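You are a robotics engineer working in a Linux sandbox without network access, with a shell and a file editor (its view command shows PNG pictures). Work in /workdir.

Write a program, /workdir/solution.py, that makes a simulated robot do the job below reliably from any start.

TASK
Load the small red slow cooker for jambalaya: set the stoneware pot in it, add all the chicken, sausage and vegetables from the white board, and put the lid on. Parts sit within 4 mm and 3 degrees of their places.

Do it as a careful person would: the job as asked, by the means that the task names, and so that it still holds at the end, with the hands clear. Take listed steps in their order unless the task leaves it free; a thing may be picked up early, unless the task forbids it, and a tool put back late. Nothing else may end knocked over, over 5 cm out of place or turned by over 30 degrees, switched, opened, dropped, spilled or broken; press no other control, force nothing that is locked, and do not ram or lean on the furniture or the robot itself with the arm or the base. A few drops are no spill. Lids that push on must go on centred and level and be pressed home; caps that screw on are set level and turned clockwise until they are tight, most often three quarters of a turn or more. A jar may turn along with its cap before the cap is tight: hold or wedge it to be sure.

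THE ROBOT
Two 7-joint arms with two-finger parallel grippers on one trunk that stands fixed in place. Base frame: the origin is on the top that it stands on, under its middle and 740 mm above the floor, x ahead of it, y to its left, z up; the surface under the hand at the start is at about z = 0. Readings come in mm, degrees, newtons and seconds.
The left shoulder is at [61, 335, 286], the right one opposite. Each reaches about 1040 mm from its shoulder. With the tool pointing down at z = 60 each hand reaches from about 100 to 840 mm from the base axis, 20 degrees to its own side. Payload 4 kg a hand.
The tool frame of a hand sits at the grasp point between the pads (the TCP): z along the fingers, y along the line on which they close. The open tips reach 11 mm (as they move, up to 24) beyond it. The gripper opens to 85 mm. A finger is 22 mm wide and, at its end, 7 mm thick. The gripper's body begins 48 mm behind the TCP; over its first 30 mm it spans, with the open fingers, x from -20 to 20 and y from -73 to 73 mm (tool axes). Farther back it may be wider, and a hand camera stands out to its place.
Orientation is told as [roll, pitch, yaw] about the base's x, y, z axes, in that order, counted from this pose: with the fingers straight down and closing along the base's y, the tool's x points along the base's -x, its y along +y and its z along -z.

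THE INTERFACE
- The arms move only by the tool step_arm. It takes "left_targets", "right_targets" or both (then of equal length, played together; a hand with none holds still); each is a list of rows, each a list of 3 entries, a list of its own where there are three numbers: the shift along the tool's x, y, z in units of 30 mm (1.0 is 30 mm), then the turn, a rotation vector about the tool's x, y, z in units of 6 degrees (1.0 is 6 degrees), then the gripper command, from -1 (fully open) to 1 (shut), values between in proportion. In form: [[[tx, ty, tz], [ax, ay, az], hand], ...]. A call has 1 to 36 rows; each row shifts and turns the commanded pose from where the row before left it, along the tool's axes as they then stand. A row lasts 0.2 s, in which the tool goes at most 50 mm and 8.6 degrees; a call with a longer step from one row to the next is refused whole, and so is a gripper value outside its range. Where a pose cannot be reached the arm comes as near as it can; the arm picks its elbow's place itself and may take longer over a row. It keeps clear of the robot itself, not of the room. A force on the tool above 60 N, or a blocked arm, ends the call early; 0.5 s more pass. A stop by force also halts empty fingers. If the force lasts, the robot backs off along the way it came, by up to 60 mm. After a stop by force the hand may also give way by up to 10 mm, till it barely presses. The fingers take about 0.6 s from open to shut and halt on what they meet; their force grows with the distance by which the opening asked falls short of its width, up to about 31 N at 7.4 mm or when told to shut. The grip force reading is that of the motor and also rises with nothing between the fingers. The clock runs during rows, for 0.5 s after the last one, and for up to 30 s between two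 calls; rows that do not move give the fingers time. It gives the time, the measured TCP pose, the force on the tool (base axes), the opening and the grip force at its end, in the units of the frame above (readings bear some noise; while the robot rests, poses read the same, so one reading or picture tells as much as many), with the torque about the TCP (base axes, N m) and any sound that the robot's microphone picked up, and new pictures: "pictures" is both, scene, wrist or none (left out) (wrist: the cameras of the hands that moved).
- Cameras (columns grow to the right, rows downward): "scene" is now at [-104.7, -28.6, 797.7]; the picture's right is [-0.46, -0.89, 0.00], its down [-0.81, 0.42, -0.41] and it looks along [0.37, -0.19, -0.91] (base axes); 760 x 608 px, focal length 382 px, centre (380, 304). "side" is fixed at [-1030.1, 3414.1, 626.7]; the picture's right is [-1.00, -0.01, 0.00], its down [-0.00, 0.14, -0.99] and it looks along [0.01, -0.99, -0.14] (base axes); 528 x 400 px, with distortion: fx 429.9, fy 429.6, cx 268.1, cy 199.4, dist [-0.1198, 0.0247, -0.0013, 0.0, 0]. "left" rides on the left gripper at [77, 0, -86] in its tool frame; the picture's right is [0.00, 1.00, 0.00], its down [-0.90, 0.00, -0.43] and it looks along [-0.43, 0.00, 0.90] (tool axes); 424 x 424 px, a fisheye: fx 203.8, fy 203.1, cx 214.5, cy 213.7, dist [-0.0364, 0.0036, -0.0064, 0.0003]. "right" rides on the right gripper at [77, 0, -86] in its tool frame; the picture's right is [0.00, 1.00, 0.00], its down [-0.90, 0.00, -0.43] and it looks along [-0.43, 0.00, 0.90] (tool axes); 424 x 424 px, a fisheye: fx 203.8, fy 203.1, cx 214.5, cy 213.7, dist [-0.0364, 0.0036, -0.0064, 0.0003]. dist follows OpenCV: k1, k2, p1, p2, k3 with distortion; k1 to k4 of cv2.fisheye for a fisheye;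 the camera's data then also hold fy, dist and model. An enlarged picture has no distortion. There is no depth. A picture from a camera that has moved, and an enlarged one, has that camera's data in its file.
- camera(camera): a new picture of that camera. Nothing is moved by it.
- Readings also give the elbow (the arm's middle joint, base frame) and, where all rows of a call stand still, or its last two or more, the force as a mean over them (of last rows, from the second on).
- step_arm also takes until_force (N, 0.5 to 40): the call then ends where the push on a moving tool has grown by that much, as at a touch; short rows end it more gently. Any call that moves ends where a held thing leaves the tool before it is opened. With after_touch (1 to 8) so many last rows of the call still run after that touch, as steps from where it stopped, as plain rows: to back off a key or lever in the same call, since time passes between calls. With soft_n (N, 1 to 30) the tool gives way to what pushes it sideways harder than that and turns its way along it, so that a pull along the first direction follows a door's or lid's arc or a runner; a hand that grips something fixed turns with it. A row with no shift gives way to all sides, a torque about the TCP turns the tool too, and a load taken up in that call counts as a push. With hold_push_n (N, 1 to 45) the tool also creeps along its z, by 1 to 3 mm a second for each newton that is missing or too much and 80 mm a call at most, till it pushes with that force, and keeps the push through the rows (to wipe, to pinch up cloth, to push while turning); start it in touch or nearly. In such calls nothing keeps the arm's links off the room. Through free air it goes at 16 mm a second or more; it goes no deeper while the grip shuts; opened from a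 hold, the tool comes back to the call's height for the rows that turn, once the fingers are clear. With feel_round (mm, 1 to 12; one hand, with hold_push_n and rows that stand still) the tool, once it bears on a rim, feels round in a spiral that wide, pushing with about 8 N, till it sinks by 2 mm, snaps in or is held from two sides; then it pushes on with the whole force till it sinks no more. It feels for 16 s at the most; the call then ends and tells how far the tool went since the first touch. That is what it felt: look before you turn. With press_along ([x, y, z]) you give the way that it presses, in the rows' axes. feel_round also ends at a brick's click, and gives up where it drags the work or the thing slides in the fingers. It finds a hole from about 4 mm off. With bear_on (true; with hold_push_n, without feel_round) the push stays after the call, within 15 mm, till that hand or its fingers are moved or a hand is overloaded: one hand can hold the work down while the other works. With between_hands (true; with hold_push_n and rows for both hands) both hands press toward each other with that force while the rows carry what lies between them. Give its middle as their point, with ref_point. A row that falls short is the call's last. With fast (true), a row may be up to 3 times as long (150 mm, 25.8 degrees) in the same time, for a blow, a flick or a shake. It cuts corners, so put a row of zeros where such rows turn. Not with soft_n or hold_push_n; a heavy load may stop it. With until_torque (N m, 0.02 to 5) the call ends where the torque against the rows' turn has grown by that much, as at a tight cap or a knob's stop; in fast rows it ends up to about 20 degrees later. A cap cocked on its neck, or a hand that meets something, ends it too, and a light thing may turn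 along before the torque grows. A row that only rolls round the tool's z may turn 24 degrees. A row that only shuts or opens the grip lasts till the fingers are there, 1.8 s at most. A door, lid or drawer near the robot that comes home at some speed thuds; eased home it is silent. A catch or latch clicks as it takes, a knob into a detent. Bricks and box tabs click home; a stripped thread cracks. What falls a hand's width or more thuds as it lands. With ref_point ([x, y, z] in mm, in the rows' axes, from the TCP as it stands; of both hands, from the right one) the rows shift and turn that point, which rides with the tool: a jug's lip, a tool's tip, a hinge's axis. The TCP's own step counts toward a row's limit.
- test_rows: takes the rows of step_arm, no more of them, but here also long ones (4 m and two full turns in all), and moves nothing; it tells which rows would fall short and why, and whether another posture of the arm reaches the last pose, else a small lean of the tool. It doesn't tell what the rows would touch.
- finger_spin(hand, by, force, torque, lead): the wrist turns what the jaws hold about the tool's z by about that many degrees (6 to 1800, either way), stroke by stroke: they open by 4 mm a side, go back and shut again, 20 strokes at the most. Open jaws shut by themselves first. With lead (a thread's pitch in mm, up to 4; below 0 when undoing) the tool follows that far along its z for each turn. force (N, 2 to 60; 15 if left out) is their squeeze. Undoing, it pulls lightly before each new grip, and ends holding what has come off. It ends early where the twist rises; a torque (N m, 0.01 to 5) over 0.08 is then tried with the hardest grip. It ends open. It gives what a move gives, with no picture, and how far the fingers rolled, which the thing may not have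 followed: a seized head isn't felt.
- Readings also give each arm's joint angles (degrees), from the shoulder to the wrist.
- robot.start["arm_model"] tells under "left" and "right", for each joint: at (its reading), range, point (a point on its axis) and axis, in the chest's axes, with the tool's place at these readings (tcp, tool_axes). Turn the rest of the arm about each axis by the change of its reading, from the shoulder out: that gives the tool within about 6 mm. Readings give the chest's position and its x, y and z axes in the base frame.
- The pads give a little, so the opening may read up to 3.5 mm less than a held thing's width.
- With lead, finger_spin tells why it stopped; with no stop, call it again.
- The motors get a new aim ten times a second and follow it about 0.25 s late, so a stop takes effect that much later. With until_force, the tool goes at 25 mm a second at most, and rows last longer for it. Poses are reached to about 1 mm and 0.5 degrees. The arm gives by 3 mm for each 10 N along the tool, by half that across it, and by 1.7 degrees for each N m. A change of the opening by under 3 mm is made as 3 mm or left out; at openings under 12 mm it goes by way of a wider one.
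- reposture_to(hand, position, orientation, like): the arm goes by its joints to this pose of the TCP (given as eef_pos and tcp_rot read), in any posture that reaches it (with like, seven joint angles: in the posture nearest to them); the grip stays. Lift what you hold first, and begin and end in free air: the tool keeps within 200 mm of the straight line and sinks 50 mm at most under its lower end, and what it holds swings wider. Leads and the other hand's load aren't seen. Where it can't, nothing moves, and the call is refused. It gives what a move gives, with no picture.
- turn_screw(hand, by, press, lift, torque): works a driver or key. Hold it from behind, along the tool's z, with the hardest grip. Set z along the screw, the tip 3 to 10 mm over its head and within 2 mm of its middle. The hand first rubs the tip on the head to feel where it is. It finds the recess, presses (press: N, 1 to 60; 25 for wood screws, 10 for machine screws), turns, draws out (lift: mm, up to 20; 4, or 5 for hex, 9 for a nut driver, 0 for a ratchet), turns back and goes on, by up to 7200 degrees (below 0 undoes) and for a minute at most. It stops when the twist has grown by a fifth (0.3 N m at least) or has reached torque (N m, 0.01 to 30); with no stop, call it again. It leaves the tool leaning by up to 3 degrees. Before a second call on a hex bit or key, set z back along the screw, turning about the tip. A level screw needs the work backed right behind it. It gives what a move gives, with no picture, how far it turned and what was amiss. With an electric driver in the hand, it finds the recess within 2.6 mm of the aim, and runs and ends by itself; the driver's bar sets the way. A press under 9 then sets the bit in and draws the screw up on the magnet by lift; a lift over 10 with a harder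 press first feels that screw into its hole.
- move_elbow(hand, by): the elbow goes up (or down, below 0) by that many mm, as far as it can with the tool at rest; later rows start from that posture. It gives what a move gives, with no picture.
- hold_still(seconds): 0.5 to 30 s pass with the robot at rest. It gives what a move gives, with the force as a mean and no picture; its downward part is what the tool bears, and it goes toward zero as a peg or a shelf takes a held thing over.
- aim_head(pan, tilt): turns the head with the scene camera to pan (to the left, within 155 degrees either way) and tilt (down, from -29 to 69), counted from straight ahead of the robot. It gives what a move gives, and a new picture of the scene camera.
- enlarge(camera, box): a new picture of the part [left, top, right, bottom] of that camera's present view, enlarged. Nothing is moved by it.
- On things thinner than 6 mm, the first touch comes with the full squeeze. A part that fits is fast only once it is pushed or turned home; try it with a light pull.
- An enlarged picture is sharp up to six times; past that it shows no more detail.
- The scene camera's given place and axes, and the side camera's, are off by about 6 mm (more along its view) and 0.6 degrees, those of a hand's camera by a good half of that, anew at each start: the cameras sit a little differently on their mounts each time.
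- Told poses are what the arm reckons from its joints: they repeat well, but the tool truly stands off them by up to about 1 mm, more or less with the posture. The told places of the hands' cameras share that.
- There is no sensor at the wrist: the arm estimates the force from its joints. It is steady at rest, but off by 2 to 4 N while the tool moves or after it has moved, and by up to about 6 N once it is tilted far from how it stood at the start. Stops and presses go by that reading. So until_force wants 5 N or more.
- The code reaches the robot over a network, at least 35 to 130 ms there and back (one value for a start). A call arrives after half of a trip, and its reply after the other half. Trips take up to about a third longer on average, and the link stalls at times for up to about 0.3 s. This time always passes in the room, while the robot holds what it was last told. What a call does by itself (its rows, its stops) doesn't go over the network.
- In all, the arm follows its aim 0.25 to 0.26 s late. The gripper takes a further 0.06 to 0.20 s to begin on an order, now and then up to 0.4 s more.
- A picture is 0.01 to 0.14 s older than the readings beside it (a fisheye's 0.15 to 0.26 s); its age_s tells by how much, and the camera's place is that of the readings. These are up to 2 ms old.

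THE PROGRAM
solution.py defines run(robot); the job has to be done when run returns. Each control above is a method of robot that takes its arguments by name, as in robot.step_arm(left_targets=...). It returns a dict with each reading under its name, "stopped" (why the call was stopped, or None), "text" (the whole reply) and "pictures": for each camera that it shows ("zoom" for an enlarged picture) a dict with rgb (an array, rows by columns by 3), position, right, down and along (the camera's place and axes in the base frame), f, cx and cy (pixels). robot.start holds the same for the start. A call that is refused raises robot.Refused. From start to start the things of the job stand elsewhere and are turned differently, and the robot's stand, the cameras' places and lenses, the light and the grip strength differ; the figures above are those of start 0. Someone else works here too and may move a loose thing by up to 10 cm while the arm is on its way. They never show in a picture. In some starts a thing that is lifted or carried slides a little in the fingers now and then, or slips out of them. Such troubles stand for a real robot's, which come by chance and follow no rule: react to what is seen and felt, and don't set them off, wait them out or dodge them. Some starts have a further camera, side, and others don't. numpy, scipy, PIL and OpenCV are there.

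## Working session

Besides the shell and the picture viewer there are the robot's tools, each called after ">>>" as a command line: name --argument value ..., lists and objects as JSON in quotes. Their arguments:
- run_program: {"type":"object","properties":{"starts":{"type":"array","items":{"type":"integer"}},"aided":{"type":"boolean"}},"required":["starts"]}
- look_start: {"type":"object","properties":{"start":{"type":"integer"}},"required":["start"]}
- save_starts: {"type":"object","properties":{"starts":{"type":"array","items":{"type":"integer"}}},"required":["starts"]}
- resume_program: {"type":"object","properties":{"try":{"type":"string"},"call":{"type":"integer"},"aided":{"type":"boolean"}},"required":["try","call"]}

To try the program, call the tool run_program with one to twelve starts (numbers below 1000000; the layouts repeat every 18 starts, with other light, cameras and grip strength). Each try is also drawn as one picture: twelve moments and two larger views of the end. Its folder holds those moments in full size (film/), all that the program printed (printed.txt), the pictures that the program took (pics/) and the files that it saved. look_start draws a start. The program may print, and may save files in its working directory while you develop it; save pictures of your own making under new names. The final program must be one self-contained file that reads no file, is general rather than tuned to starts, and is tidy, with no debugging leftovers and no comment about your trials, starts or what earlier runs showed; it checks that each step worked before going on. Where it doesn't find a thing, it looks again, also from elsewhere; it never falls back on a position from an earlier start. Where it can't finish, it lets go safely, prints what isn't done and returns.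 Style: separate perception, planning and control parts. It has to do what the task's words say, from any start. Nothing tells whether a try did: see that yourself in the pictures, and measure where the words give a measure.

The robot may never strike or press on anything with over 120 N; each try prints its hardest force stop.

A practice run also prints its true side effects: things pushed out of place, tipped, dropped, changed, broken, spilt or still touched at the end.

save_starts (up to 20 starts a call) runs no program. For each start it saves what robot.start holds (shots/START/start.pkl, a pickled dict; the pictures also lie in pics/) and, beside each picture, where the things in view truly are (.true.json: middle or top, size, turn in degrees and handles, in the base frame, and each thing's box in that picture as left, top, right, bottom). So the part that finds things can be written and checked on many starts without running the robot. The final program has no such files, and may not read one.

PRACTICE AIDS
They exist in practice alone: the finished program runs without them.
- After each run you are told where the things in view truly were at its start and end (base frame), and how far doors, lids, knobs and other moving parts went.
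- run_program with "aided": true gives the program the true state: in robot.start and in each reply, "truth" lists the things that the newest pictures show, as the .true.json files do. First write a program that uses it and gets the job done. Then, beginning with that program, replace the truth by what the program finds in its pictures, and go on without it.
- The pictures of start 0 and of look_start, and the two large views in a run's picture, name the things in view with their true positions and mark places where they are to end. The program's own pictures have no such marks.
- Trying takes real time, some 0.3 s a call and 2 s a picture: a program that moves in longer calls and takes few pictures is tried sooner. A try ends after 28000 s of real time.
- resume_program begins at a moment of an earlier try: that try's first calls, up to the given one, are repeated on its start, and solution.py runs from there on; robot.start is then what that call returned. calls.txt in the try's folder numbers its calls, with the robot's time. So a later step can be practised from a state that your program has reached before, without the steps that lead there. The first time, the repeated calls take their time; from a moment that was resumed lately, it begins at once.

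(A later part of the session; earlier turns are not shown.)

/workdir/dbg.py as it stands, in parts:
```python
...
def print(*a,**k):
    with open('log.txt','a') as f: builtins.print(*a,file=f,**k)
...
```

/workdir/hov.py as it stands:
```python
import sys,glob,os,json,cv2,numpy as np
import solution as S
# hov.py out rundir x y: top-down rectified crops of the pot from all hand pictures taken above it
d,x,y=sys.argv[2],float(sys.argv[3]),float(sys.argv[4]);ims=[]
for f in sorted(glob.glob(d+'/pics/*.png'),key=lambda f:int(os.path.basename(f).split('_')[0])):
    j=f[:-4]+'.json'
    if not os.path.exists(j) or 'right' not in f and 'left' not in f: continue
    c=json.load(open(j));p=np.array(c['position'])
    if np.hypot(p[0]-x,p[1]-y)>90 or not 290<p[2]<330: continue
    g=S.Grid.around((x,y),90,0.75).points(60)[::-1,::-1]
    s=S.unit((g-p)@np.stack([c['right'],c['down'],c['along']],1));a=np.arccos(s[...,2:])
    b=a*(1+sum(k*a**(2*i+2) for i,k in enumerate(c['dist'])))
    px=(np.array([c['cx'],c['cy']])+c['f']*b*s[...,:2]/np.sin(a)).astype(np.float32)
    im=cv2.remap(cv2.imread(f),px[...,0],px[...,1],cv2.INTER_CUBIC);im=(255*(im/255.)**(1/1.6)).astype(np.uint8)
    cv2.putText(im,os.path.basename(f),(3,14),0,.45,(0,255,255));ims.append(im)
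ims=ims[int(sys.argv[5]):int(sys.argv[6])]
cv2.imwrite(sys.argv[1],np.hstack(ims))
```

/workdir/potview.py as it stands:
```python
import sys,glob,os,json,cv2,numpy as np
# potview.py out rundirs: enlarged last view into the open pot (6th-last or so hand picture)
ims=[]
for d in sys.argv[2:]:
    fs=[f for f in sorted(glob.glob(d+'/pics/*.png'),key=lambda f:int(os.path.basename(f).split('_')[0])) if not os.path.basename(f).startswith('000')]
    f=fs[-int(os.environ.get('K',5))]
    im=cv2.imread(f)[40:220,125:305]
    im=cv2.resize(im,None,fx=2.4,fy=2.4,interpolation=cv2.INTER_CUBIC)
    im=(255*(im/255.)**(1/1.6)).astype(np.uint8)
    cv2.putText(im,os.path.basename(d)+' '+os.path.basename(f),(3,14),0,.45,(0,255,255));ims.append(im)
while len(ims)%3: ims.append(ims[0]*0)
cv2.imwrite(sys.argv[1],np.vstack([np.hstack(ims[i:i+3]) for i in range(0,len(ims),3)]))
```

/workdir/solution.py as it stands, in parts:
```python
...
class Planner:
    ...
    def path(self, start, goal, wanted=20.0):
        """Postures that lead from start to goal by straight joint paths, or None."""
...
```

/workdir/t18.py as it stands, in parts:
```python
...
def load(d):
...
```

>>> run_program --starts '[366,367,368,369,370,371]'

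```text
start 366: the program ran to its end; ended at 957 s after 614 calls; force stops 0; side effects: none; picture: runs/079_start366/film.png
truly, at the start (base frame, mm): small red slow cooker middle [306.0, -240.0, 59.0], turned -90.0 degrees; black stoneware pot middle [263.0, -520.0, 48.0], turned 11.0 degrees; chicken piece middle [165.0, 113.0, 20.0], turned -58.0 degrees; chicken piece middle [417.0, 168.0, 12.0], turned 123.0 degrees; tomato chunk middle [300.0, -74.0, 18.0], turned 97.0 degrees; tomato chunk middle [92.0, -33.0, 10.0], turned 65.0 degrees; celery piece middle [232.0, -53.0, 17.0], turned 49.0 degrees; celery piece middle [98.0, 196.0, 9.0], turned 39.0 degrees; bell pepper piece middle [449.0, 106.0, 9.0], turned 134.0 degrees; onion wedge middle [103.0, 25.0, 10.0], turned -88.0 degrees; sausage piece middle [241.0, 6.0, 20.0], turned -115.0 degrees; sausage piece middle [93.0, -147.0, 12.0], turned -33.0 degrees; small glass lid middle [541.0, -111.0, 26.0], turned -87.0 degrees; shrimp platter leaflet middle [592.0, 235.0, 133.0], turned -90.0 degrees; cooked shrimp middle [399.0, 259.0, 16.0], turned -5.0 degrees; jambalaya leaflet middle [586.0, -452.0, 133.0], turned -94.0 degrees
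truly, at the end (base frame, mm): small red slow cooker middle [306.0, -240.0, 59.0], turned -90.0 degrees; black stoneware pot middle [298.0, -241.0, 84.0], turned 91.0 degrees; chicken piece middle [337.0, -218.0, 54.0], turned -150.0 degrees; chicken piece middle [337.0, -264.0, 54.0], turned 151.0 degrees; tomato chunk middle [281.0, -178.0, 56.0], turned 173.0 degrees; tomato chunk middle [364.0, -245.0, 56.0], turned 91.0 degrees; celery piece middle [233.0, -258.0, 58.0], turned -165.0 degrees; celery piece middle [311.0, -254.0, 58.0], turned -24.0 degrees; bell pepper piece middle [267.0, -210.0, 57.0], turned 114.0 degrees; onion wedge middle [244.0, -219.0, 52.0], turned -3.0 degrees; sausage piece middle [301.0, -200.0, 54.0], turned -123.0 degrees; sausage piece middle [281.0, -238.0, 54.0], turned -66.0 degrees; sausage piece middle [298.0, -285.0, 54.0], turned 22.0 degrees; small glass lid middle [298.0, -241.0, 150.0], turned -88.0 degrees; cooked shrimp middle [219.0, 425.0, 16.0], turned -20.0 degrees; blue shrimp platter middle [318.0, 630.0, 12.0], turned -90.0 degrees
truly, parts that move: small cooker dial turns from 0 (shut) to 180 (open) degrees: 0 at the start, 0 to 0 on the way, 0 at the end
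The cooker is loaded.

start 367: the program ran to its end; ended at 885 s after 573 calls; force stops 0; side effects: none; picture: runs/079_start367/film.png
truly, at the start (base frame, mm): small red slow cooker middle [356.0, -190.0, 59.0], turned -90.0 degrees; black stoneware pot middle [264.0, -494.0, 48.0], turned 106.0 degrees; chicken piece middle [248.0, 259.0, 17.0], turned -91.0 degrees; chicken piece middle [379.0, 82.0, 20.0], turned 100.0 degrees; tomato chunk middle [504.0, 150.0, 10.0], turned -42.0 degrees; tomato chunk middle [130.0, -141.0, 10.0], turned -179.0 degrees; celery piece middle [387.0, 242.0, 13.0], turned -156.0 degrees; celery piece middle [296.0, 201.0, 17.0], turned -107.0 degrees; bell pepper piece middle [154.0, 35.0, 9.0], turned -114.0 degrees; onion wedge middle [245.0, 130.0, 18.0], turned 126.0 degrees; sausage piece middle [119.0, 207.0, 12.0], turned 13.0 degrees; sausage piece middle [83.0, 28.0, 12.0], turned -48.0 degrees; sausage piece middle [185.0, 36.0, 14.0], turned -93.0 degrees; small glass lid middle [539.0, -57.0, 26.0], turned -92.0 degrees; cooked shrimp middle [436.0, 314.0, 16.0], turned -6.0 degrees; shrimp platter leaflet middle [642.0, 285.0, 133.0], turned -90.0 degrees
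truly, at the end (base frame, mm): small red slow cooker middle [356.0, -190.0, 59.0], turned -90.0 degrees; black stoneware pot middle [347.0, -189.0, 84.0], turned 89.0 degrees; chicken piece middle [335.0, -222.0, 54.0], turned -119.0 degrees; chicken piece middle [347.0, -146.0, 54.0], turned 90.0 degrees; tomato chunk middle [371.0, -228.0, 73.0], turned -60.0 degrees; tomato chunk middle [381.0, -130.0, 56.0], turned 151.0 degrees; celery piece middle [391.0, -194.0, 58.0], turned 73.0 degrees; celery piece middle [309.0, -204.0, 59.0], turned -147.0 degrees; bell pepper piece middle [350.0, -186.0, 51.0], turned -147.0 degrees; onion wedge middle [374.0, -227.0, 52.0], turned 147.0 degrees; sausage piece middle [379.0, -172.0, 54.0], turned -48.0 degrees; sausage piece middle [402.0, -222.0, 54.0], turned -97.0 degrees; sausage piece middle [311.0, -168.0, 56.0], turned -120.0 degrees; small glass lid middle [348.0, -190.0, 150.0], turned -92.0 degrees; cooked shrimp middle [260.0, 482.0, 16.0], turned -19.0 degrees; jambalaya leaflet middle [616.0, -400.0, 133.0], turned -96.0 degrees
truly, parts that move: small cooker dial turns from 0 (shut) to 180 (open) degrees: 0 at the start, 0 to 0 on the way, 0 at the end
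The cooker is loaded.

start 368: the program ran to its end; ended at 1101 s after 688 calls; force stops 0; side effects: none; picture: runs/079_start368/film.png
truly, at the start (base frame, mm): small red slow cooker middle [356.0, -290.0, 59.0], turned -90.0 degrees; black stoneware pot middle [217.0, -573.0, 48.0], turned -170.0 degrees; chicken piece middle [467.0, 14.0, 12.0], turned 139.0 degrees; chicken piece middle [137.0, -130.0, 12.0], turned 5.0 degrees; tomato chunk middle [462.0, 94.0, 10.0], turned -177.0 degrees; tomato chunk middle [392.0, -59.0, 18.0], turned -89.0 degrees; celery piece middle [363.0, 83.0, 17.0], turned 4.0 degrees; celery piece middle [146.0, 130.0, 9.0], turned 53.0 degrees; bell pepper piece middle [124.0, -53.0, 9.0], turned -143.0 degrees; onion wedge middle [143.0, -195.0, 10.0], turned 98.0 degrees; sausage piece middle [214.0, 51.0, 20.0], turned -96.0 degrees; sausage piece middle [357.0, 27.0, 20.0], turned -28.0 degrees; sausage piece middle [195.0, -252.0, 12.0], turned 69.0 degrees; small glass lid middle [574.0, -150.0, 26.0], turned -95.0 degrees; jambalaya leaflet middle [605.0, -487.0, 133.0], turned -93.0 degrees; white cutting board middle [306.0, -2.0, 4.0], turned -90.0 degrees
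truly, at the end (base frame, mm): small red slow cooker middle [356.0, -290.0, 59.0], turned -90.0 degrees; black stoneware pot middle [349.0, -290.0, 84.0], turned 90.0 degrees; chicken piece middle [315.0, -271.0, 54.0], turned 152.0 degrees; chicken piece middle [364.0, -262.0, 54.0], turned -42.0 degrees; tomato chunk middle [322.0, -234.0, 56.0], turned 20.0 degrees; tomato chunk middle [385.0, -270.0, 80.0], turned -151.0 degrees; celery piece middle [386.0, -310.0, 79.0], turned -30.0 degrees; celery piece middle [404.0, -258.0, 58.0], turned 64.0 degrees; bell pepper piece middle [408.0, -324.0, 58.0], turned 92.0 degrees; onion wedge middle [353.0, -293.0, 52.0], turned 56.0 degrees; sausage piece middle [372.0, -329.0, 54.0], turned -164.0 degrees; sausage piece middle [394.0, -290.0, 54.0], turned -81.0 degrees; sausage piece middle [323.0, -306.0, 54.0], turned -25.0 degrees; small glass lid middle [350.0, -290.0, 150.0], turned -96.0 degrees; small cooker dial middle [227.0, -290.0, 49.0], turned to 0.0 degrees (shut 0.0, open 180.0); blue shrimp platter middle [368.0, 580.0, 12.0], turned -90.0 degrees
truly, parts that move: small cooker dial turns from 0 (shut) to 180 (open) degrees: 0 at the start, 0 to 0 on the way, 0 at the end
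The cooker is loaded.

start 369: the program ran to its end; ended at 896 s after 579 calls; force stops 0; side effects: none; picture: runs/079_start369/film.png
truly, at the start (base frame, mm): small red slow cooker middle [356.0, -190.0, 59.0], turned -90.0 degrees; black stoneware pot middle [271.0, -484.0, 48.0], turned -89.0 degrees; chicken piece middle [270.0, 165.0, 20.0], turned 152.0 degrees; chicken piece middle [170.0, 266.0, 12.0], turned 129.0 degrees; tomato chunk middle [505.0, 90.0, 10.0], turned -83.0 degrees; tomato chunk middle [447.0, 16.0, 10.0], turned -108.0 degrees; celery piece middle [251.0, -14.0, 17.0], turned 29.0 degrees; celery piece middle [483.0, 180.0, 9.0], turned -97.0 degrees; bell pepper piece middle [154.0, 40.0, 9.0], turned -105.0 degrees; onion wedge middle [153.0, -48.0, 10.0], turned -116.0 degrees; sausage piece middle [221.0, 74.0, 20.0], turned 10.0 degrees; sausage piece middle [379.0, 241.0, 12.0], turned -89.0 degrees; sausage piece middle [150.0, -118.0, 12.0], turned 20.0 degrees; small glass lid middle [587.0, -60.0, 26.0], turned -88.0 degrees; small cooker dial middle [227.0, -190.0, 49.0], turned to 0.0 degrees (shut 0.0, open 180.0); white cutting board middle [306.0, 98.0, 4.0], turned -90.0 degrees
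truly, at the end (base frame, mm): small red slow cooker middle [356.0, -190.0, 59.0], turned -90.0 degrees; black stoneware pot middle [348.0, -190.0, 84.0], turned -90.0 degrees; chicken piece middle [349.0, -147.0, 54.0], turned 90.0 degrees; chicken piece middle [316.0, -170.0, 54.0], turned 149.0 degrees; tomato chunk middle [320.0, -249.0, 57.0], turned 70.0 degrees; tomato chunk middle [363.0, -151.0, 82.0], turned -118.0 degrees; celery piece middle [350.0, -189.0, 51.0], turned 0.0 degrees; celery piece middle [383.0, -132.0, 58.0], turned 67.0 degrees; bell pepper piece middle [388.0, -167.0, 72.0], turned -149.0 degrees; onion wedge middle [391.0, -170.0, 52.0], turned -175.0 degrees; sausage piece middle [388.0, -211.0, 54.0], turned 5.0 degrees; sausage piece middle [310.0, -212.0, 54.0], turned -137.0 degrees; sausage piece middle [350.0, -228.0, 54.0], turned -29.0 degrees; small glass lid middle [350.0, -189.0, 150.0], turned -88.0 degrees; cooked shrimp middle [269.0, 475.0, 16.0], turned -20.0 degrees; blue shrimp platter middle [368.0, 680.0, 12.0], turned -90.0 degrees
truly, parts that move: small cooker dial turns from 0 (shut) to 180 (open) degrees: 0 at the start, 0 to 0 on the way, 0 at the end
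The cooker is loaded.

start 370: the program ran to its end; ended at 1058 s after 651 calls; force stops 0; side effects: none; picture: runs/079_start370/film.png
truly, at the start (base frame, mm): small red slow cooker middle [356.0, -290.0, 59.0], turned -90.0 degrees; black stoneware pot middle [186.0, -590.0, 48.0], turned -92.0 degrees; chicken piece middle [110.0, -48.0, 12.0], turned 113.0 degrees; chicken piece middle [484.0, 0.0, 12.0], turned 135.0 degrees; tomato chunk middle [446.0, -78.0, 10.0], turned 89.0 degrees; tomato chunk middle [231.0, -18.0, 18.0], turned 2.0 degrees; celery piece middle [394.0, 134.0, 13.0], turned 156.0 degrees; celery piece middle [271.0, 34.0, 17.0], turned 145.0 degrees; bell pepper piece middle [478.0, 64.0, 9.0], turned -5.0 degrees; onion wedge middle [298.0, -59.0, 18.0], turned 9.0 degrees; sausage piece middle [287.0, 97.0, 20.0], turned -34.0 degrees; sausage piece middle [106.0, 96.0, 12.0], turned -124.0 degrees; sausage piece middle [450.0, 119.0, 12.0], turned -43.0 degrees; small glass lid middle [571.0, -150.0, 26.0], turned -99.0 degrees; cooked shrimp middle [449.0, 209.0, 16.0], turned -5.0 degrees; shrimp platter leaflet middle [642.0, 185.0, 133.0], turned -90.0 degrees
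truly, at the end (base frame, mm): small red slow cooker middle [356.0, -290.0, 59.0], turned -90.0 degrees; black stoneware pot middle [349.0, -289.0, 84.0], turned -90.0 degrees; chicken piece middle [341.0, -273.0, 54.0], turned 60.0 degrees; chicken piece middle [371.0, -329.0, 54.0], turned 120.0 degrees; tomato chunk middle [338.0, -269.0, 82.0], turned 110.0 degrees; celery piece middle [340.0, -303.0, 59.0], turned 153.0 degrees; bell pepper piece middle [370.0, -251.0, 72.0], turned 60.0 degrees; sausage piece middle [392.0, -290.0, 54.0], turned -34.0 degrees; sausage piece middle [303.0, -291.0, 54.0], turned -123.0 degrees; sausage piece middle [325.0, -329.0, 54.0], turned 18.0 degrees; small glass lid middle [348.0, -289.0, 150.0], turned -99.0 degrees; small cooker dial middle [227.0, -290.0, 49.0], turned to 0.0 degrees (shut 0.0, open 180.0); blue shrimp platter middle [368.0, 580.0, 12.0], turned -90.0 degrees
truly, parts that move: small cooker dial turns from 0 (shut) to 180 (open) degrees: 0 at the start, 0 to 0 on the way, 0 at the end
The cooker is loaded.

start 371: the program ran to its end; ended at 985 s after 593 calls; force stops 0; side effects: none; picture: runs/079_start371/film.png
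truly, at the start (base frame, mm): small red slow cooker middle [301.0, -284.0, 59.0], turned -88.0 degrees; black stoneware pot middle [320.0, -592.0, 48.0], turned 9.0 degrees; chicken piece middle [177.0, -20.0, 20.0], turned -36.0 degrees; chicken piece middle [91.0, -160.0, 12.0], turned 8.0 degrees; tomato chunk middle [284.0, 2.0, 18.0], turned -97.0 degrees; tomato chunk middle [78.0, 105.0, 10.0], turned 113.0 degrees; celery piece middle [179.0, 107.0, 17.0], turned -8.0 degrees; celery piece middle [403.0, 116.0, 9.0], turned -156.0 degrees; bell pepper piece middle [240.0, 115.0, 17.0], turned -38.0 degrees; onion wedge middle [225.0, 51.0, 18.0], turned 173.0 degrees; sausage piece middle [3.0, 93.0, 12.0], turned 44.0 degrees; sausage piece middle [96.0, -36.0, 12.0], turned 49.0 degrees; sausage piece middle [425.0, 22.0, 12.0], turned 144.0 degrees; small glass lid middle [523.0, -157.0, 26.0], turned -90.0 degrees; shrimp platter leaflet middle [592.0, 185.0, 133.0], turned -90.0 degrees; cooked shrimp middle [399.0, 209.0, 16.0], turned -5.0 degrees
truly, at the end (base frame, mm): small red slow cooker middle [301.0, -284.0, 59.0], turned -88.0 degrees; black stoneware pot middle [291.0, -283.0, 84.0], turned 93.0 degrees; chicken piece middle [312.0, -243.0, 54.0], turned -120.0 degrees; chicken piece middle [312.0, -305.0, 54.0], turned -31.0 degrees; tomato chunk middle [351.0, -260.0, 69.0], turned 172.0 degrees; tomato chunk middle [298.0, -261.0, 80.0], turned 21.0 degrees; celery piece middle [310.0, -278.0, 58.0], turned 56.0 degrees; celery piece middle [283.0, -305.0, 79.0], turned 120.0 degrees; bell pepper piece middle [274.0, -283.0, 58.0], turned -122.0 degrees; onion wedge middle [338.0, -250.0, 58.0], turned -25.0 degrees; sausage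 piece middle [290.0, -325.0, 54.0], turned 15.0 degrees; sausage piece middle [276.0, -254.0, 54.0], turned -9.0 degrees; sausage piece middle [336.0, -283.0, 54.0], turned 149.0 degrees; small glass lid middle [292.0, -283.0, 150.0], turned -90.0 degrees; blue shrimp platter middle [318.0, 580.0, 12.0], turned -90.0 degrees; cooked shrimp middle [219.0, 375.0, 16.0], turned -20.0 degrees
truly, parts that move: small cooker dial turns from 0 (shut) to 180 (open) degrees: 0 at the start, 0 to 0 on the way, 0 at the end
The cooker is loaded.
```

>>> run_program --starts '[372,373,374,375,376,377]'

```text
start 372: the program ran to its end; ended at 1092 s after 669 calls; force stops 0; side effects: none; picture: runs/080_start372/film.png
truly, at the start (base frame, mm): small red slow cooker middle [340.0, -137.0, 59.0], turned -93.0 degrees; black stoneware pot middle [292.0, -460.0, 48.0], turned -38.0 degrees; chicken piece middle [284.0, 243.0, 20.0], turned -39.0 degrees; chicken piece middle [478.0, 161.0, 12.0], turned 15.0 degrees; tomato chunk middle [488.0, 233.0, 10.0], turned -109.0 degrees; tomato chunk middle [367.0, 180.0, 18.0], turned 11.0 degrees; celery piece middle [266.0, 45.0, 17.0], turned 9.0 degrees; celery piece middle [134.0, 97.0, 9.0], turned -76.0 degrees; bell pepper piece middle [133.0, 228.0, 9.0], turned 15.0 degrees; onion wedge middle [54.0, 68.0, 10.0], turned 17.0 degrees; sausage piece middle [237.0, 177.0, 20.0], turned 59.0 degrees; sausage piece middle [115.0, -116.0, 12.0], turned 99.0 degrees; sausage piece middle [316.0, 90.0, 20.0], turned 98.0 degrees; small glass lid middle [537.0, -8.0, 26.0], turned -85.0 degrees; white cutting board middle [306.0, 148.0, 4.0], turned -90.0 degrees; cooked shrimp middle [359.0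, 359.0, 16.0], turned -10.0 degrees
truly, at the end (base frame, mm): small red slow cooker middle [340.0, -137.0, 59.0], turned -93.0 degrees; black stoneware pot middle [333.0, -136.0, 84.0], turned -93.0 degrees; chicken piece middle [311.0, -135.0, 54.0], turned -150.0 degrees; tomato chunk middle [366.0, -158.0, 77.0], turned 148.0 degrees; tomato chunk middle [372.0, -83.0, 57.0], turned -120.0 degrees; celery piece middle [286.0, -115.0, 59.0], turned -37.0 degrees; bell pepper piece middle [378.0, -115.0, 72.0], turned 35.0 degrees; sausage piece middle [334.0, -92.0, 54.0], turned 31.0 degrees; small glass lid middle [332.0, -136.0, 150.0], turned -85.0 degrees; cooked shrimp middle [269.0, 525.0, 16.0], turned -20.0 degrees; cooked shrimp middle [268.0, 442.0, 16.0], turned 20.0 degrees; cooked shrimp middle [360.0, 525.0, 16.0], turned -30.0 degrees; jambalaya leaflet middle [620.0, -367.0, 133.0], turned -91.0 degrees; blue shrimp platter middle [368.0, 730.0, 12.0], turned -90.0 degrees; cooked shrimp middle [358.0, 442.0, 16.0], turned 10.0 degrees; cooked shrimp middle [268.0, 359.0, 16.0], turned 5.0 degrees
truly, parts that move: small cooker dial turns from 0 (shut) to 180 (open) degrees: 0 at the start, 0 to 0 on the way, 0 at the end
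The cooker is loaded.

start 373: the program ran to its end; ended at 1020 s after 642 calls; force stops 0; side effects: none; picture: runs/080_start373/film.png
truly, at the start (base frame, mm): small red slow cooker middle [310.0, -291.0, 59.0], turned -84.0 degrees; black stoneware pot middle [387.0, -570.0, 48.0], turned 2.0 degrees; chicken piece middle [326.0, 147.0, 12.0], turned 179.0 degrees; chicken piece middle [81.0, -46.0, 12.0], turned 12.0 degrees; tomato chunk middle [129.0, 9.0, 10.0], turned 155.0 degrees; tomato chunk middle [414.0, 18.0, 14.0], turned -142.0 degrees; celery piece middle [100.0, -163.0, 9.0], turned -38.0 degrees; celery piece middle [353.0, -39.0, 17.0], turned 81.0 degrees; bell pepper piece middle [336.0, -92.0, 17.0], turned 75.0 degrees; onion wedge middle [411.0, -42.0, 15.0], turned -152.0 degrees; sausage piece middle [298.0, 83.0, 20.0], turned 104.0 degrees; sausage piece middle [85.0, 93.0, 12.0], turned -178.0 degrees; sausage piece middle [476.0, -6.0, 12.0], turned -52.0 degrees; small glass lid middle [582.0, -147.0, 26.0], turned 93.0 degrees; jambalaya leaflet middle [643.0, -478.0, 133.0], turned -89.0 degrees; shrimp platter leaflet middle [642.0, 185.0, 133.0], turned -90.0 degrees
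truly, at the end (base frame, mm): small red slow cooker middle [310.0, -291.0, 59.0], turned -84.0 degrees; black stoneware pot middle [302.0, -291.0, 84.0], turned -85.0 degrees; chicken piece middle [326.0, -253.0, 54.0], turned 60.0 degrees; chicken piece middle [317.0, -314.0, 54.0], turned -59.0 degrees; tomato chunk middle [305.0, -352.0, 57.0], turned -93.0 degrees; tomato chunk middle [308.0, -281.0, 57.0], turned -46.0 degrees; celery piece middle [259.0, -327.0, 59.0], turned 150.0 degrees; celery piece middle [288.0, -309.0, 73.0], turned -15.0 degrees; bell pepper piece middle [282.0, -328.0, 51.0], turned 60.0 degrees; onion wedge middle [342.0, -310.0, 77.0], turned 167.0 degrees; sausage piece middle [347.0, -290.0, 54.0], turned 98.0 degrees; sausage piece middle [278.0, -292.0, 54.0], turned 88.0 degrees; sausage piece middle [282.0, -252.0, 54.0], turned -96.0 degrees; small glass lid middle [302.0, -290.0, 150.0], turned 95.0 degrees; blue shrimp platter middle [368.0, 580.0, 12.0], turned -90.0 degrees; cooked shrimp middle [269.0, 375.0, 16.0], turned -20.0 degrees
truly, parts that move: small cooker dial turns from 0 (shut) to 180 (open) degrees: 0 at the start, 0 to 0 on the way, 0 at the end
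The cooker is loaded.

start 374: the program ran to its end; ended at 938 s after 597 calls; force stops 0; side effects: none; picture: runs/080_start374/film.png
truly, at the start (base frame, mm): small red slow cooker middle [351.0, -252.0, 59.0], turned -90.0 degrees; black stoneware pot middle [372.0, -535.0, 48.0], turned -10.0 degrees; chicken piece middle [272.0, 181.0, 18.0], turned 81.0 degrees; chicken piece middle [394.0, 28.0, 20.0], turned -76.0 degrees; tomato chunk middle [492.0, 76.0, 10.0], turned -117.0 degrees; tomato chunk middle [453.0, 135.0, 10.0], turned 8.0 degrees; celery piece middle [464.0, 189.0, 9.0], turned 45.0 degrees; celery piece middle [263.0, 81.0, 17.0], turned -60.0 degrees; bell pepper piece middle [106.0, 45.0, 9.0], turned -7.0 degrees; onion wedge middle [141.0, 199.0, 10.0], turned -101.0 degrees; sausage piece middle [216.0, 145.0, 20.0], turned 168.0 degrees; sausage piece middle [329.0, -23.0, 20.0], turned 23.0 degrees; sausage piece middle [175.0, -206.0, 12.0], turned 47.0 degrees; small glass lid middle [576.0, -101.0, 26.0], turned -99.0 degrees; jambalaya leaflet middle [642.0, -440.0, 133.0], turned -90.0 degrees; shrimp platter leaflet middle [642.0, 235.0, 133.0], turned -90.0 degrees
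truly, at the end (base frame, mm): small red slow cooker middle [351.0, -252.0, 59.0], turned -90.0 degrees; black stoneware pot middle [344.0, -251.0, 84.0], turned -90.0 degrees; chicken piece middle [326.0, -285.0, 54.0], turned 68.0 degrees; chicken piece middle [333.0, -232.0, 54.0], turned -90.0 degrees; tomato chunk middle [291.0, -218.0, 56.0], turned -162.0 degrees; tomato chunk middle [313.0, -194.0, 58.0], turned 113.0 degrees; celery piece middle [369.0, -247.0, 85.0], turned 84.0 degrees; celery piece middle [366.0, -214.0, 72.0], turned -120.0 degrees; bell pepper piece middle [362.0, -255.0, 60.0], turned -40.0 degrees; onion wedge middle [364.0, -210.0, 52.0], turned -93.0 degrees; sausage piece middle [384.0, -275.0, 54.0], turned 138.0 degrees; sausage piece middle [299.0, -251.0, 54.0], turned 26.0 degrees; sausage piece middle [395.0, -222.0, 54.0], turned -15.0 degrees; small glass lid middle [345.0, -251.0, 150.0], turned -99.0 degrees; cooked shrimp middle [269.0, 421.0, 16.0], turned -20.0 degrees; blue shrimp platter middle [368.0, 630.0, 12.0], turned -90.0 degrees
truly, parts that move: small cooker dial turns from 0 (shut) to 180 (open) degrees: 0 at the start, 0 to 0 on the way, 0 at the end
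The cooker is loaded.

start 375: the program ran to its end; ended at 925 s after 582 calls; force stops 0; side effects: none; picture: runs/080_start375/film.png
truly, at the start (base frame, mm): small red slow cooker middle [356.0, -190.0, 59.0], turned -90.0 degrees; black stoneware pot middle [343.0, -520.0, 48.0], turned 151.0 degrees; chicken piece middle [306.0, 68.0, 20.0], turned -7.0 degrees; chicken piece middle [282.0, 244.0, 12.0], turned 33.0 degrees; tomato chunk middle [414.0, 221.0, 10.0], turned -88.0 degrees; tomato chunk middle [476.0, 121.0, 10.0], turned 101.0 degrees; celery piece middle [411.0, 105.0, 14.0], turned 100.0 degrees; celery piece middle [123.0, -57.0, 9.0], turned -4.0 degrees; bell pepper piece middle [205.0, 270.0, 13.0], turned -85.0 degrees; onion wedge middle [237.0, 80.0, 18.0], turned 134.0 degrees; sausage piece middle [88.0, 103.0, 12.0], turned -58.0 degrees; sausage piece middle [490.0, 193.0, 12.0], turned 28.0 degrees; sausage piece middle [145.0, 97.0, 12.0], turned 123.0 degrees; small glass lid middle [528.0, -25.0, 26.0], turned -90.0 degrees; cooked shrimp middle [359.0, 309.0, 16.0], turned -10.0 degrees; cooked shrimp middle [449.0, 309.0, 16.0], turned -5.0 degrees
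truly, at the end (base frame, mm): small red slow cooker middle [356.0, -190.0, 59.0], turned -90.0 degrees; black stoneware pot middle [349.0, -191.0, 84.0], turned 90.0 degrees; chicken piece middle [353.0, -144.0, 54.0], turned -89.0 degrees; chicken piece middle [371.0, -192.0, 54.0], turned -52.0 degrees; tomato chunk middle [390.0, -170.0, 52.0], turned -52.0 degrees; tomato chunk middle [337.0, -177.0, 58.0], turned 95.0 degrees; celery piece middle [391.0, -205.0, 73.0], turned 47.0 degrees; celery piece middle [415.0, -211.0, 62.0], turned -117.0 degrees; bell pepper piece middle [377.0, -228.0, 51.0], turned -162.0 degrees; onion wedge middle [346.0, -204.0, 57.0], turned -174.0 degrees; sausage piece middle [348.0, -235.0, 54.0], turned -99.0 degrees; sausage piece middle [311.0, -214.0, 54.0], turned 84.0 degrees; sausage piece middle [309.0, -170.0, 54.0], turned 96.0 degrees; small glass lid middle [347.0, -190.0, 150.0], turned -90.0 degrees; cooked shrimp middle [269.0, 475.0, 16.0], turned -20.0 degrees; cooked shrimp middle [268.0, 392.0, 16.0], turned 20.0 degrees
truly, parts that move: small cooker dial turns from 0 (shut) to 180 (open) degrees: 0 at the start, 0 to 0 on the way, 0 at the end
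The cooker is loaded.

start 376: the program ran to its end; ended at 1044 s after 681 calls; force stops 0; side effects: none; picture: runs/080_start376/film.png
truly, at the start (base frame, mm): small red slow cooker middle [228.0, -102.0, 59.0], turned 97.0 degrees; black stoneware pot middle [343.0, -413.0, 48.0], turned 168.0 degrees; chicken piece middle [254.0, 338.0, 16.0], turned -53.0 degrees; chicken piece middle [121.0, 135.0, 12.0], turned 172.0 degrees; tomato chunk middle [421.0, 216.0, 15.0], turned -27.0 degrees; tomato chunk middle [483.0, 310.0, 10.0], turned -156.0 degrees; celery piece middle [223.0, 284.0, 17.0], turned 175.0 degrees; celery piece middle [234.0, 78.0, 17.0], turned -2.0 degrees; bell pepper piece middle [446.0, -210.0, 9.0], turned -12.0 degrees; onion wedge middle [474.0, 236.0, 10.0], turned -77.0 degrees; sausage piece middle [89.0, 217.0, 12.0], turned 66.0 degrees; sausage piece middle [283.0, 96.0, 20.0], turned -81.0 degrees; sausage piece middle [307.0, 330.0, 16.0], turned 56.0 degrees; small glass lid middle [542.0, 59.0, 26.0], turned -82.0 degrees; cocktail sauce cup middle [448.0, 573.0, 26.0], turned -90.0 degrees; cooked shrimp middle [447.0, 492.0, 16.0], turned 30.0 degrees
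truly, at the end (base frame, mm): small red slow cooker middle [228.0, -102.0, 59.0], turned 97.0 degrees; black stoneware pot middle [236.0, -101.0, 84.0], turned 96.0 degrees; chicken piece middle [266.0, -78.0, 54.0], turned -143.0 degrees; chicken piece middle [199.0, -79.0, 54.0], turned 150.0 degrees; tomato chunk middle [211.0, -146.0, 59.0], turned 9.0 degrees; tomato chunk middle [253.0, -137.0, 70.0], turned 128.0 degrees; celery piece middle [212.0, -63.0, 81.0], turned -146.0 degrees; celery piece middle [240.0, -110.0, 51.0], turned 31.0 degrees; bell pepper piece middle [235.0, -55.0, 72.0], turned 90.0 degrees; onion wedge middle [232.0, -53.0, 52.0], turned -68.0 degrees; sausage piece middle [207.0, -118.0, 54.0], turned 139.0 degrees; sausage piece middle [275.0, -124.0, 54.0], turned -106.0 degrees; sausage piece middle [236.0, -159.0, 54.0], turned 56.0 degrees; small glass lid middle [236.0, -102.0, 150.0], turned -82.0 degrees; cooked shrimp middle [269.0, 575.0, 16.0], turned -20.0 degrees; cooked shrimp middle [268.0, 492.0, 16.0], turned 20.0 degrees
truly, parts that move: small cooker dial turns from 0 (shut) to 180 (open) degrees: 0 at the start, 0 to 0 on the way, 0 at the end
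The cooker is loaded.

start 377: the program ran to its end; ended at 951 s after 590 calls; force stops 0; side effects: none; picture: runs/080_start377/film.png
truly, at the start (base frame, mm): small red slow cooker middle [234.0, -592.0, 59.0], turned -171.0 degrees; black stoneware pot middle [304.0, -911.0, 48.0], turned 144.0 degrees; chicken piece middle [298.0, -335.0, 20.0], turned 13.0 degrees; chicken piece middle [375.0, -219.0, 20.0], turned 110.0 degrees; tomato chunk middle [442.0, -194.0, 10.0], turned 71.0 degrees; tomato chunk middle [261.0, -407.0, 18.0], turned 0.0 degrees; celery piece middle [192.0, -321.0, 13.0], turned -118.0 degrees; celery piece middle [463.0, -298.0, 9.0], turned -164.0 degrees; bell pepper piece middle [159.0, -156.0, 9.0], turned -89.0 degrees; onion wedge middle [451.0, -615.0, 10.0], turned 113.0 degrees; sausage piece middle [123.0, -222.0, 12.0], turned -87.0 degrees; sausage piece middle [387.0, -337.0, 20.0], turned 145.0 degrees; sausage piece middle [262.0, -209.0, 20.0], turned 135.0 degrees; small glass lid middle [604.0, -450.0, 26.0], turned -81.0 degrees; shrimp platter leaflet middle [642.0, -115.0, 133.0], turned -90.0 degrees; cooked shrimp middle [447.0, -8.0, 16.0], turned 30.0 degrees
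truly, at the end (base frame, mm): small red slow cooker middle [234.0, -592.0, 59.0], turned -171.0 degrees; black stoneware pot middle [233.0, -585.0, 84.0], turned -171.0 degrees; chicken piece middle [243.0, -571.0, 54.0], turned -43.0 degrees; chicken piece middle [222.0, -604.0, 54.0], turned 30.0 degrees; tomato chunk middle [205.0, -642.0, 56.0], turned -57.0 degrees; tomato chunk middle [177.0, -612.0, 54.0], turned -125.0 degrees; celery piece middle [288.0, -583.0, 72.0], turned -90.0 degrees; celery piece middle [256.0, -541.0, 59.0], turned 62.0 degrees; bell pepper piece middle [233.0, -639.0, 51.0], turned 108.0 degrees; onion wedge middle [281.0, -582.0, 52.0], turned -154.0 degrees; sausage piece middle [216.0, -556.0, 54.0], turned 170.0 degrees; sausage piece middle [190.0, -585.0, 54.0], turned 57.0 degrees; sausage piece middle [261.0, -631.0, 54.0], turned -7.0 degrees; small glass lid middle [233.0, -583.0, 150.0], turned -81.0 degrees; small cooker dial middle [214.0, -464.0, 49.0], turned to 0.0 degrees (shut 0.0, open 180.0)
truly, parts that move: small cooker dial turns from 0 (shut) to 180 (open) degrees: 0 at the start, 0 to 0 on the way, 0 at the end
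The cooker is loaded.
```

```bash
cd /workdir && ls runs/077_start344; cat runs/077_start344/log* 2>/dev/null; export OMP_NUM_THREADS=1; python potview.py pv.png runs/078_start363 runs/078_start364 runs/078_start365 runs/079_start370
```

```text
calls.txt
film
film.png
log.txt
pics
printed.txt
solution.py
aim [ 296.5 -392.3  209.8] over [ 296.5 -393.1  209.5]
  in hand (array([2.4, 1.2, 5. ]), 0.5388888888888889, 88.51619283219395)
  feel 10.7 stopped in row 11 (right hand): the force on the tool changed by as mu [-0.3 -0.6 -0.7]
  feel 10.7 stopped in row 3 (right hand): the force on the tool changed by as muc [ 0.  -0.7 -2.8]
  in hand (array([ 0.7, -0.1,  5. ]), 0.5444444444444444, 91.543789420215)
sunk True [ 296.9 -393.   189.2] [ 296.5 -393.1  183.5]
  lid [ 297.8 -393.1  124. ] None TRUE small glass lid err [-0.2 -0.1] z [124.0, 175.0] yaw -92.0 tilt 0
lid on [ 1.  -0.2  0.5] 0.98 91.1
on True
```

View /workdir/pv.png

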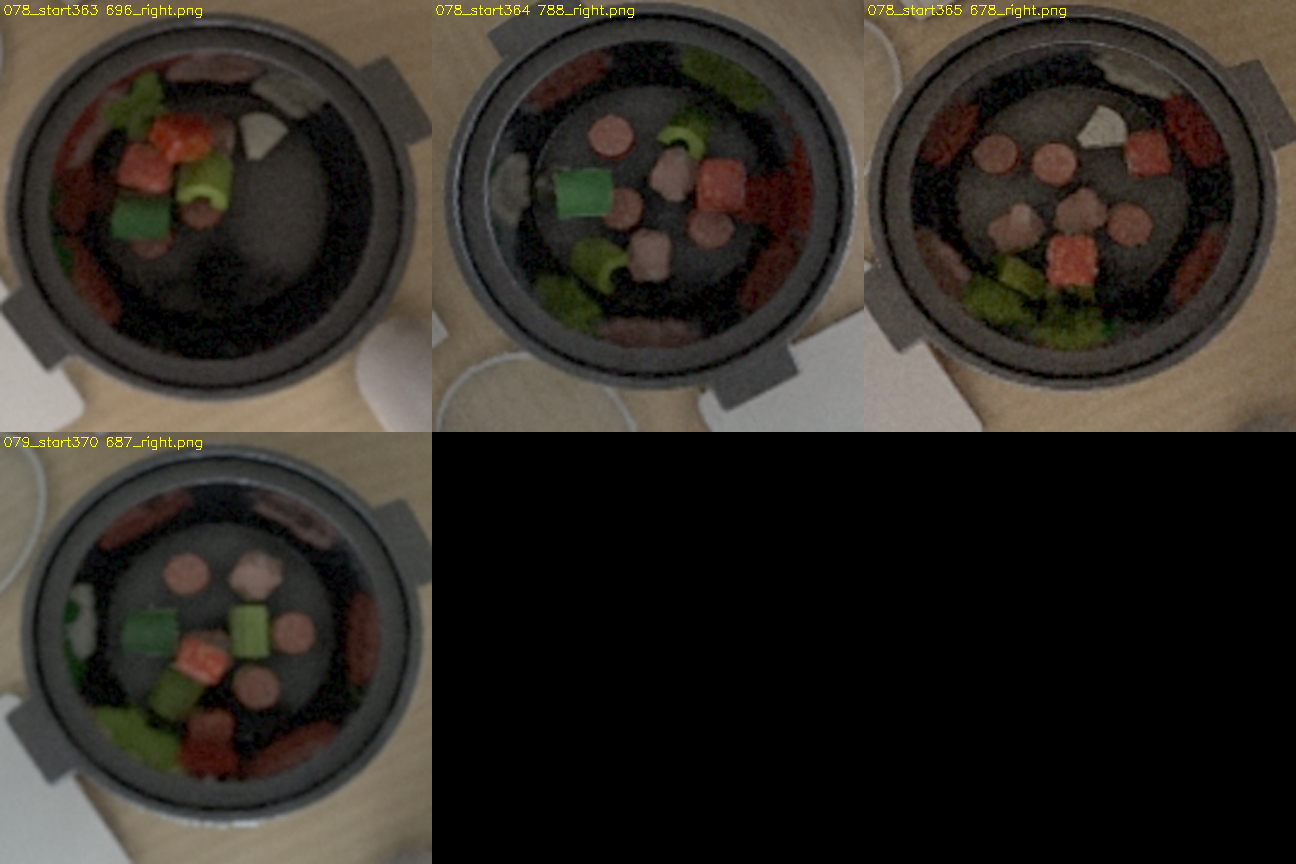

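```bash
cd /workdir && export OMP_NUM_THREADS=1; python hov.py h1.png runs/078_start363 255 -252 2 9; python hov.py h2.png runs/078_start364 349 -290 6 13; python hov.py h3.png runs/078_start365 347 -290 5 12;  python hov.py h4.png runs/079_start370 349 -289 5 12;  python hov.py h5.png runs/080_start372 333 -136 5 12; python - <<'E'
import cv2,numpy as np
a=[cv2.imread(f'h{i}.png') for i in range(1,6)]
w=max(i.shape[1] for i in a)
cv2.imwrite('h.png',np.vstack([np.pad(i,((0,0),(0,w-i.shape[1]),(0,0))) for i in a]))
E
python - <<'E'
import glob,os,json,numpy as np,re
for d in sorted(glob.glob('runs/07[89]_*')+glob.glob('runs/080_*')):
    s=''
    for f in sorted(glob.glob(f'{d}/pics/*.json'),key=lambda f:int(os.path.basename(f).split('_')[0])):
        n=int(os.path.basename(f).split('_')[0])
        if n==0: continue
        z=json.load(open(f))['position'][2]
        s+='S' if z>440 else 'o' if z>335 else 'H ' if z>305 else 'c' if z>285 else '.'
    print(d[-3:],re.sub('S+',' S ',s))
E
cmp solution.py runs/080_start377/solution.py && echo same; cp -r src src_bak_080
```

```text
360  S ooooo.co..H ..H ..H ..H ..H ..H ..H ..H ..H ..H .....H  S o..co
361  S ooooo.coo..H ..H ....H ..H ..H ..H ..H ..H ..H ..H ...H  S o..co
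362  S ooooo.coo..H ..H ..H ..H ..H ..H ..H ..H ..H ..H ..H  S o..co
363  S ooooo.coo..H ..H ..H ..H ..H .....H ..H ..H ..H ..H .....H  S o..co
364  S ooooo.coo..H ..H ..H ..H .....H ...H ..H ...H o..H oH ..H ..H ..H  S .o..co
365  S ooooo.co...H ..H ..H ....H ..H ..H ..H ..H ..c...H ..H ..H  S oo..co
366  S ooooo.coo..H ..H ..H ..H ..H ..H ..H ..H ..H ..H ..H  S o..co
367  S ooooo.co..H ..H ..H ..H ..H ..H ..H ..H ..H ..H ..H  S o..co
368  S ooooo.coo..H ..H ...H ..H .....H ..H ..H ..H ..H .....H ..H  S o..co
369  S ooooo.co..H ..H ..H ..H ..H ..H ..H ..H ..H ..H ..H  S o..co
370  S ooooo.co..H ..H ..H ..H ..H ..H ..H .....H ..H ..H ..H  S o..co
371  S ooooo.coo...H ..H ..H ..H ..H ..H ..H ..H ..H ..H ..H  S o..co
372  S ooooo. S ooooo.coo..H ..H ..H ..H ..H ......H ..H ..H ..H ..H ..H  S ...o..co
373  S ooooo.coo..H ..H ...H ..H ..H ..H ..H ..H ..H ...H .....H  S o..co
374  S ooooo.coo..H ..H ..H ..H ..H ..H ..H ..H .....H ..H ..H  S o..co
375  S ooooo.coo..H ..H ..H ..H ..H ..H ..H ..H ..H ..H ..H  S o..co
376  S ooooo.co..H ..H ..H ..H ..H ..H ..H ..H ..H ...........H ..H  S o..co
377  S ooooo.co..H ..H ..H ..H ..H ..H ..H ..H ..H ..H ..H  S o..co
same
```

View /workdir/h.png

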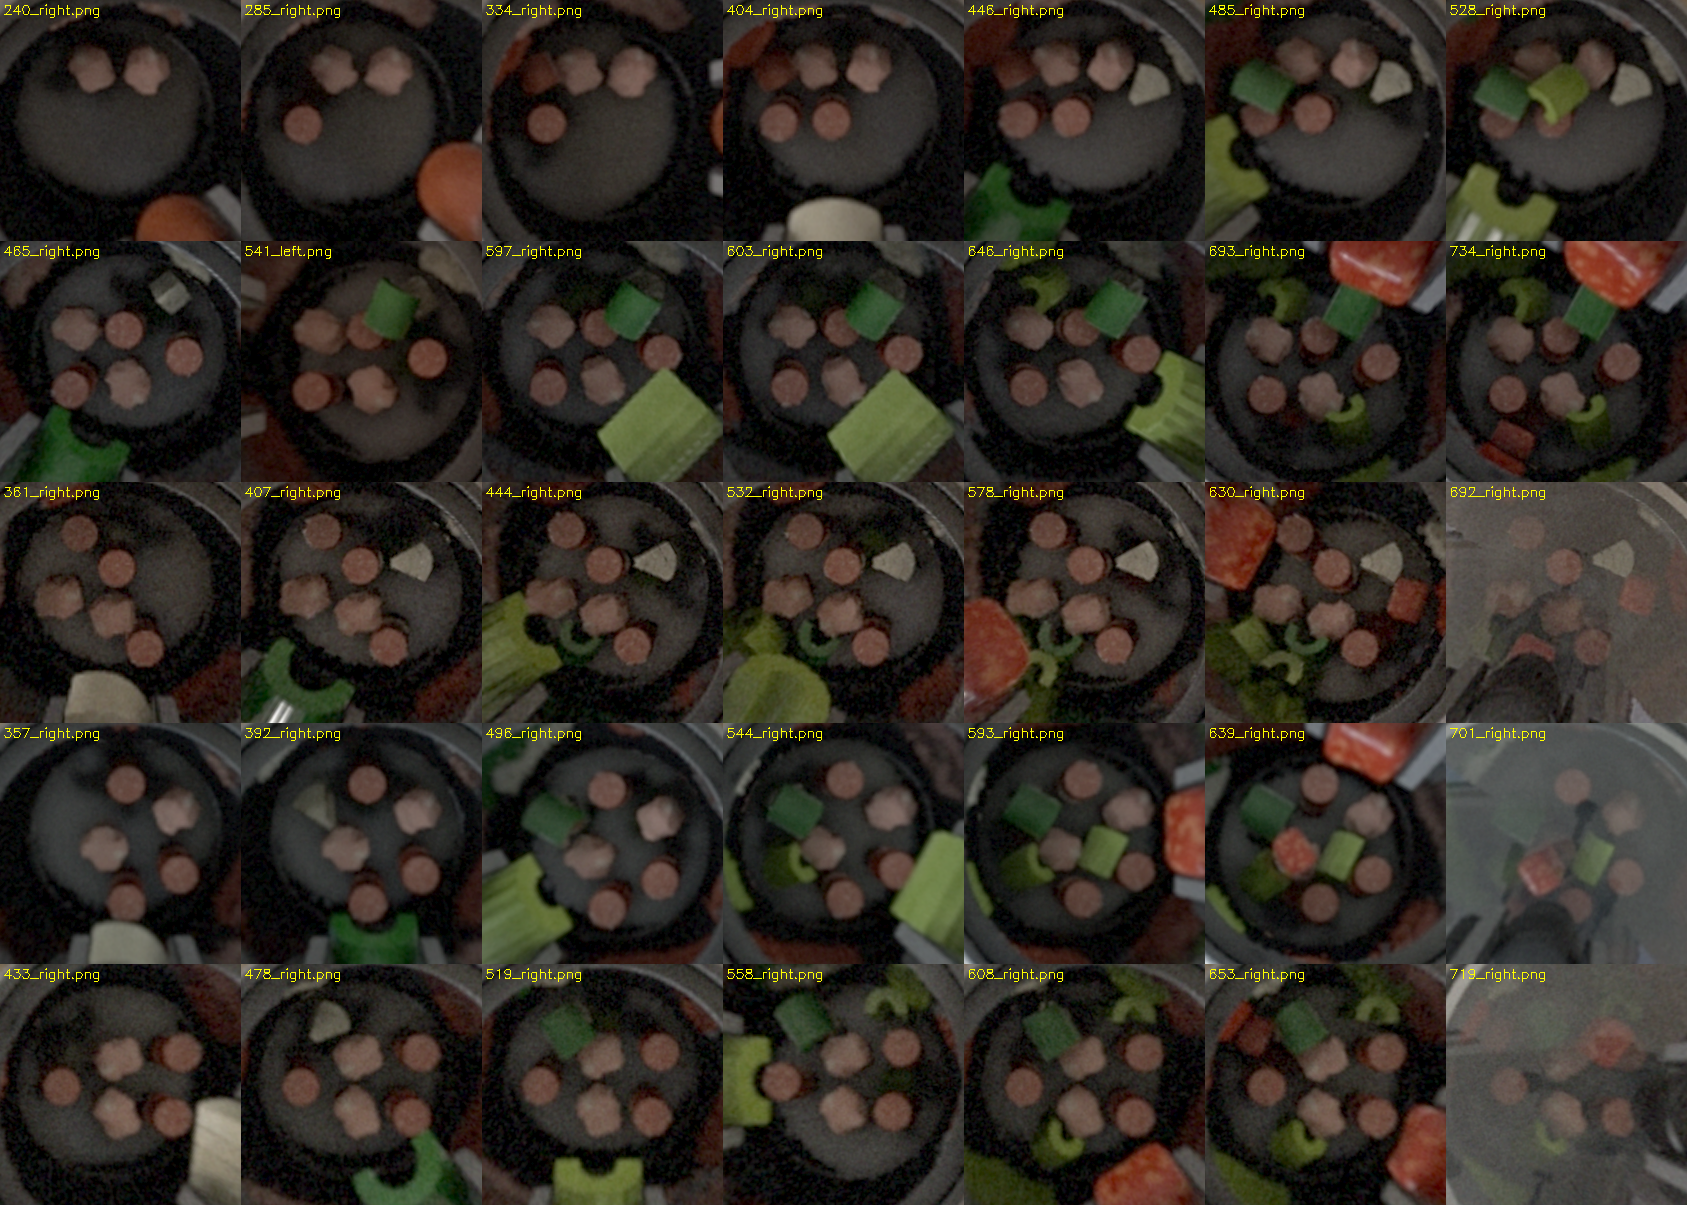

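```bash
cd /workdir && python - <<'E'
import cv2,glob,os,numpy as np,json
rows=[]
def pics(d): return sorted(glob.glob(f'runs/{d}/pics/*.png'),key=lambda f:int(os.path.basename(f).split('_')[0]))
def num(f): return int(os.path.basename(f).split('_')[0])
p376=pics('080_start376');z=[json.load(open(f[:-4]+'.json'))['position'][2] for f in p376]
H=[num(f) for f,h in zip(p376,z) if 305<h<335 and num(f)]
for d,a,b,step in (('078_start364',466,604,1),('078_start365',445,533,1),('080_start376',H[8]+1,H[9]+1,2),('080_start372',60,160,None)):
    fs=[f for f in pics(d) if a<=num(f)<b]
    if step is None: fs=[f for f in fs if json.load(open(f[:-4]+'.json'))['position'][2]<345]
    else: fs=fs[::step]
    ims=[]
    for f in fs[-8:]:
        im=cv2.resize(cv2.imread(f)[40:400,40:400],(215,215),interpolation=cv2.INTER_AREA)
        im=(255*(im/255.)**(1/1.3)).astype(np.uint8)
        cv2.putText(im,d[-3:]+' '+os.path.basename(f),(3,14),0,.45,(0,255,255));ims.append(im)
    while len(ims)<8: ims.append(ims[0]*0)
    rows.append(np.hstack(ims))
cv2.imwrite('h.png',np.vstack(rows))
E
```

```text
(no output)
```

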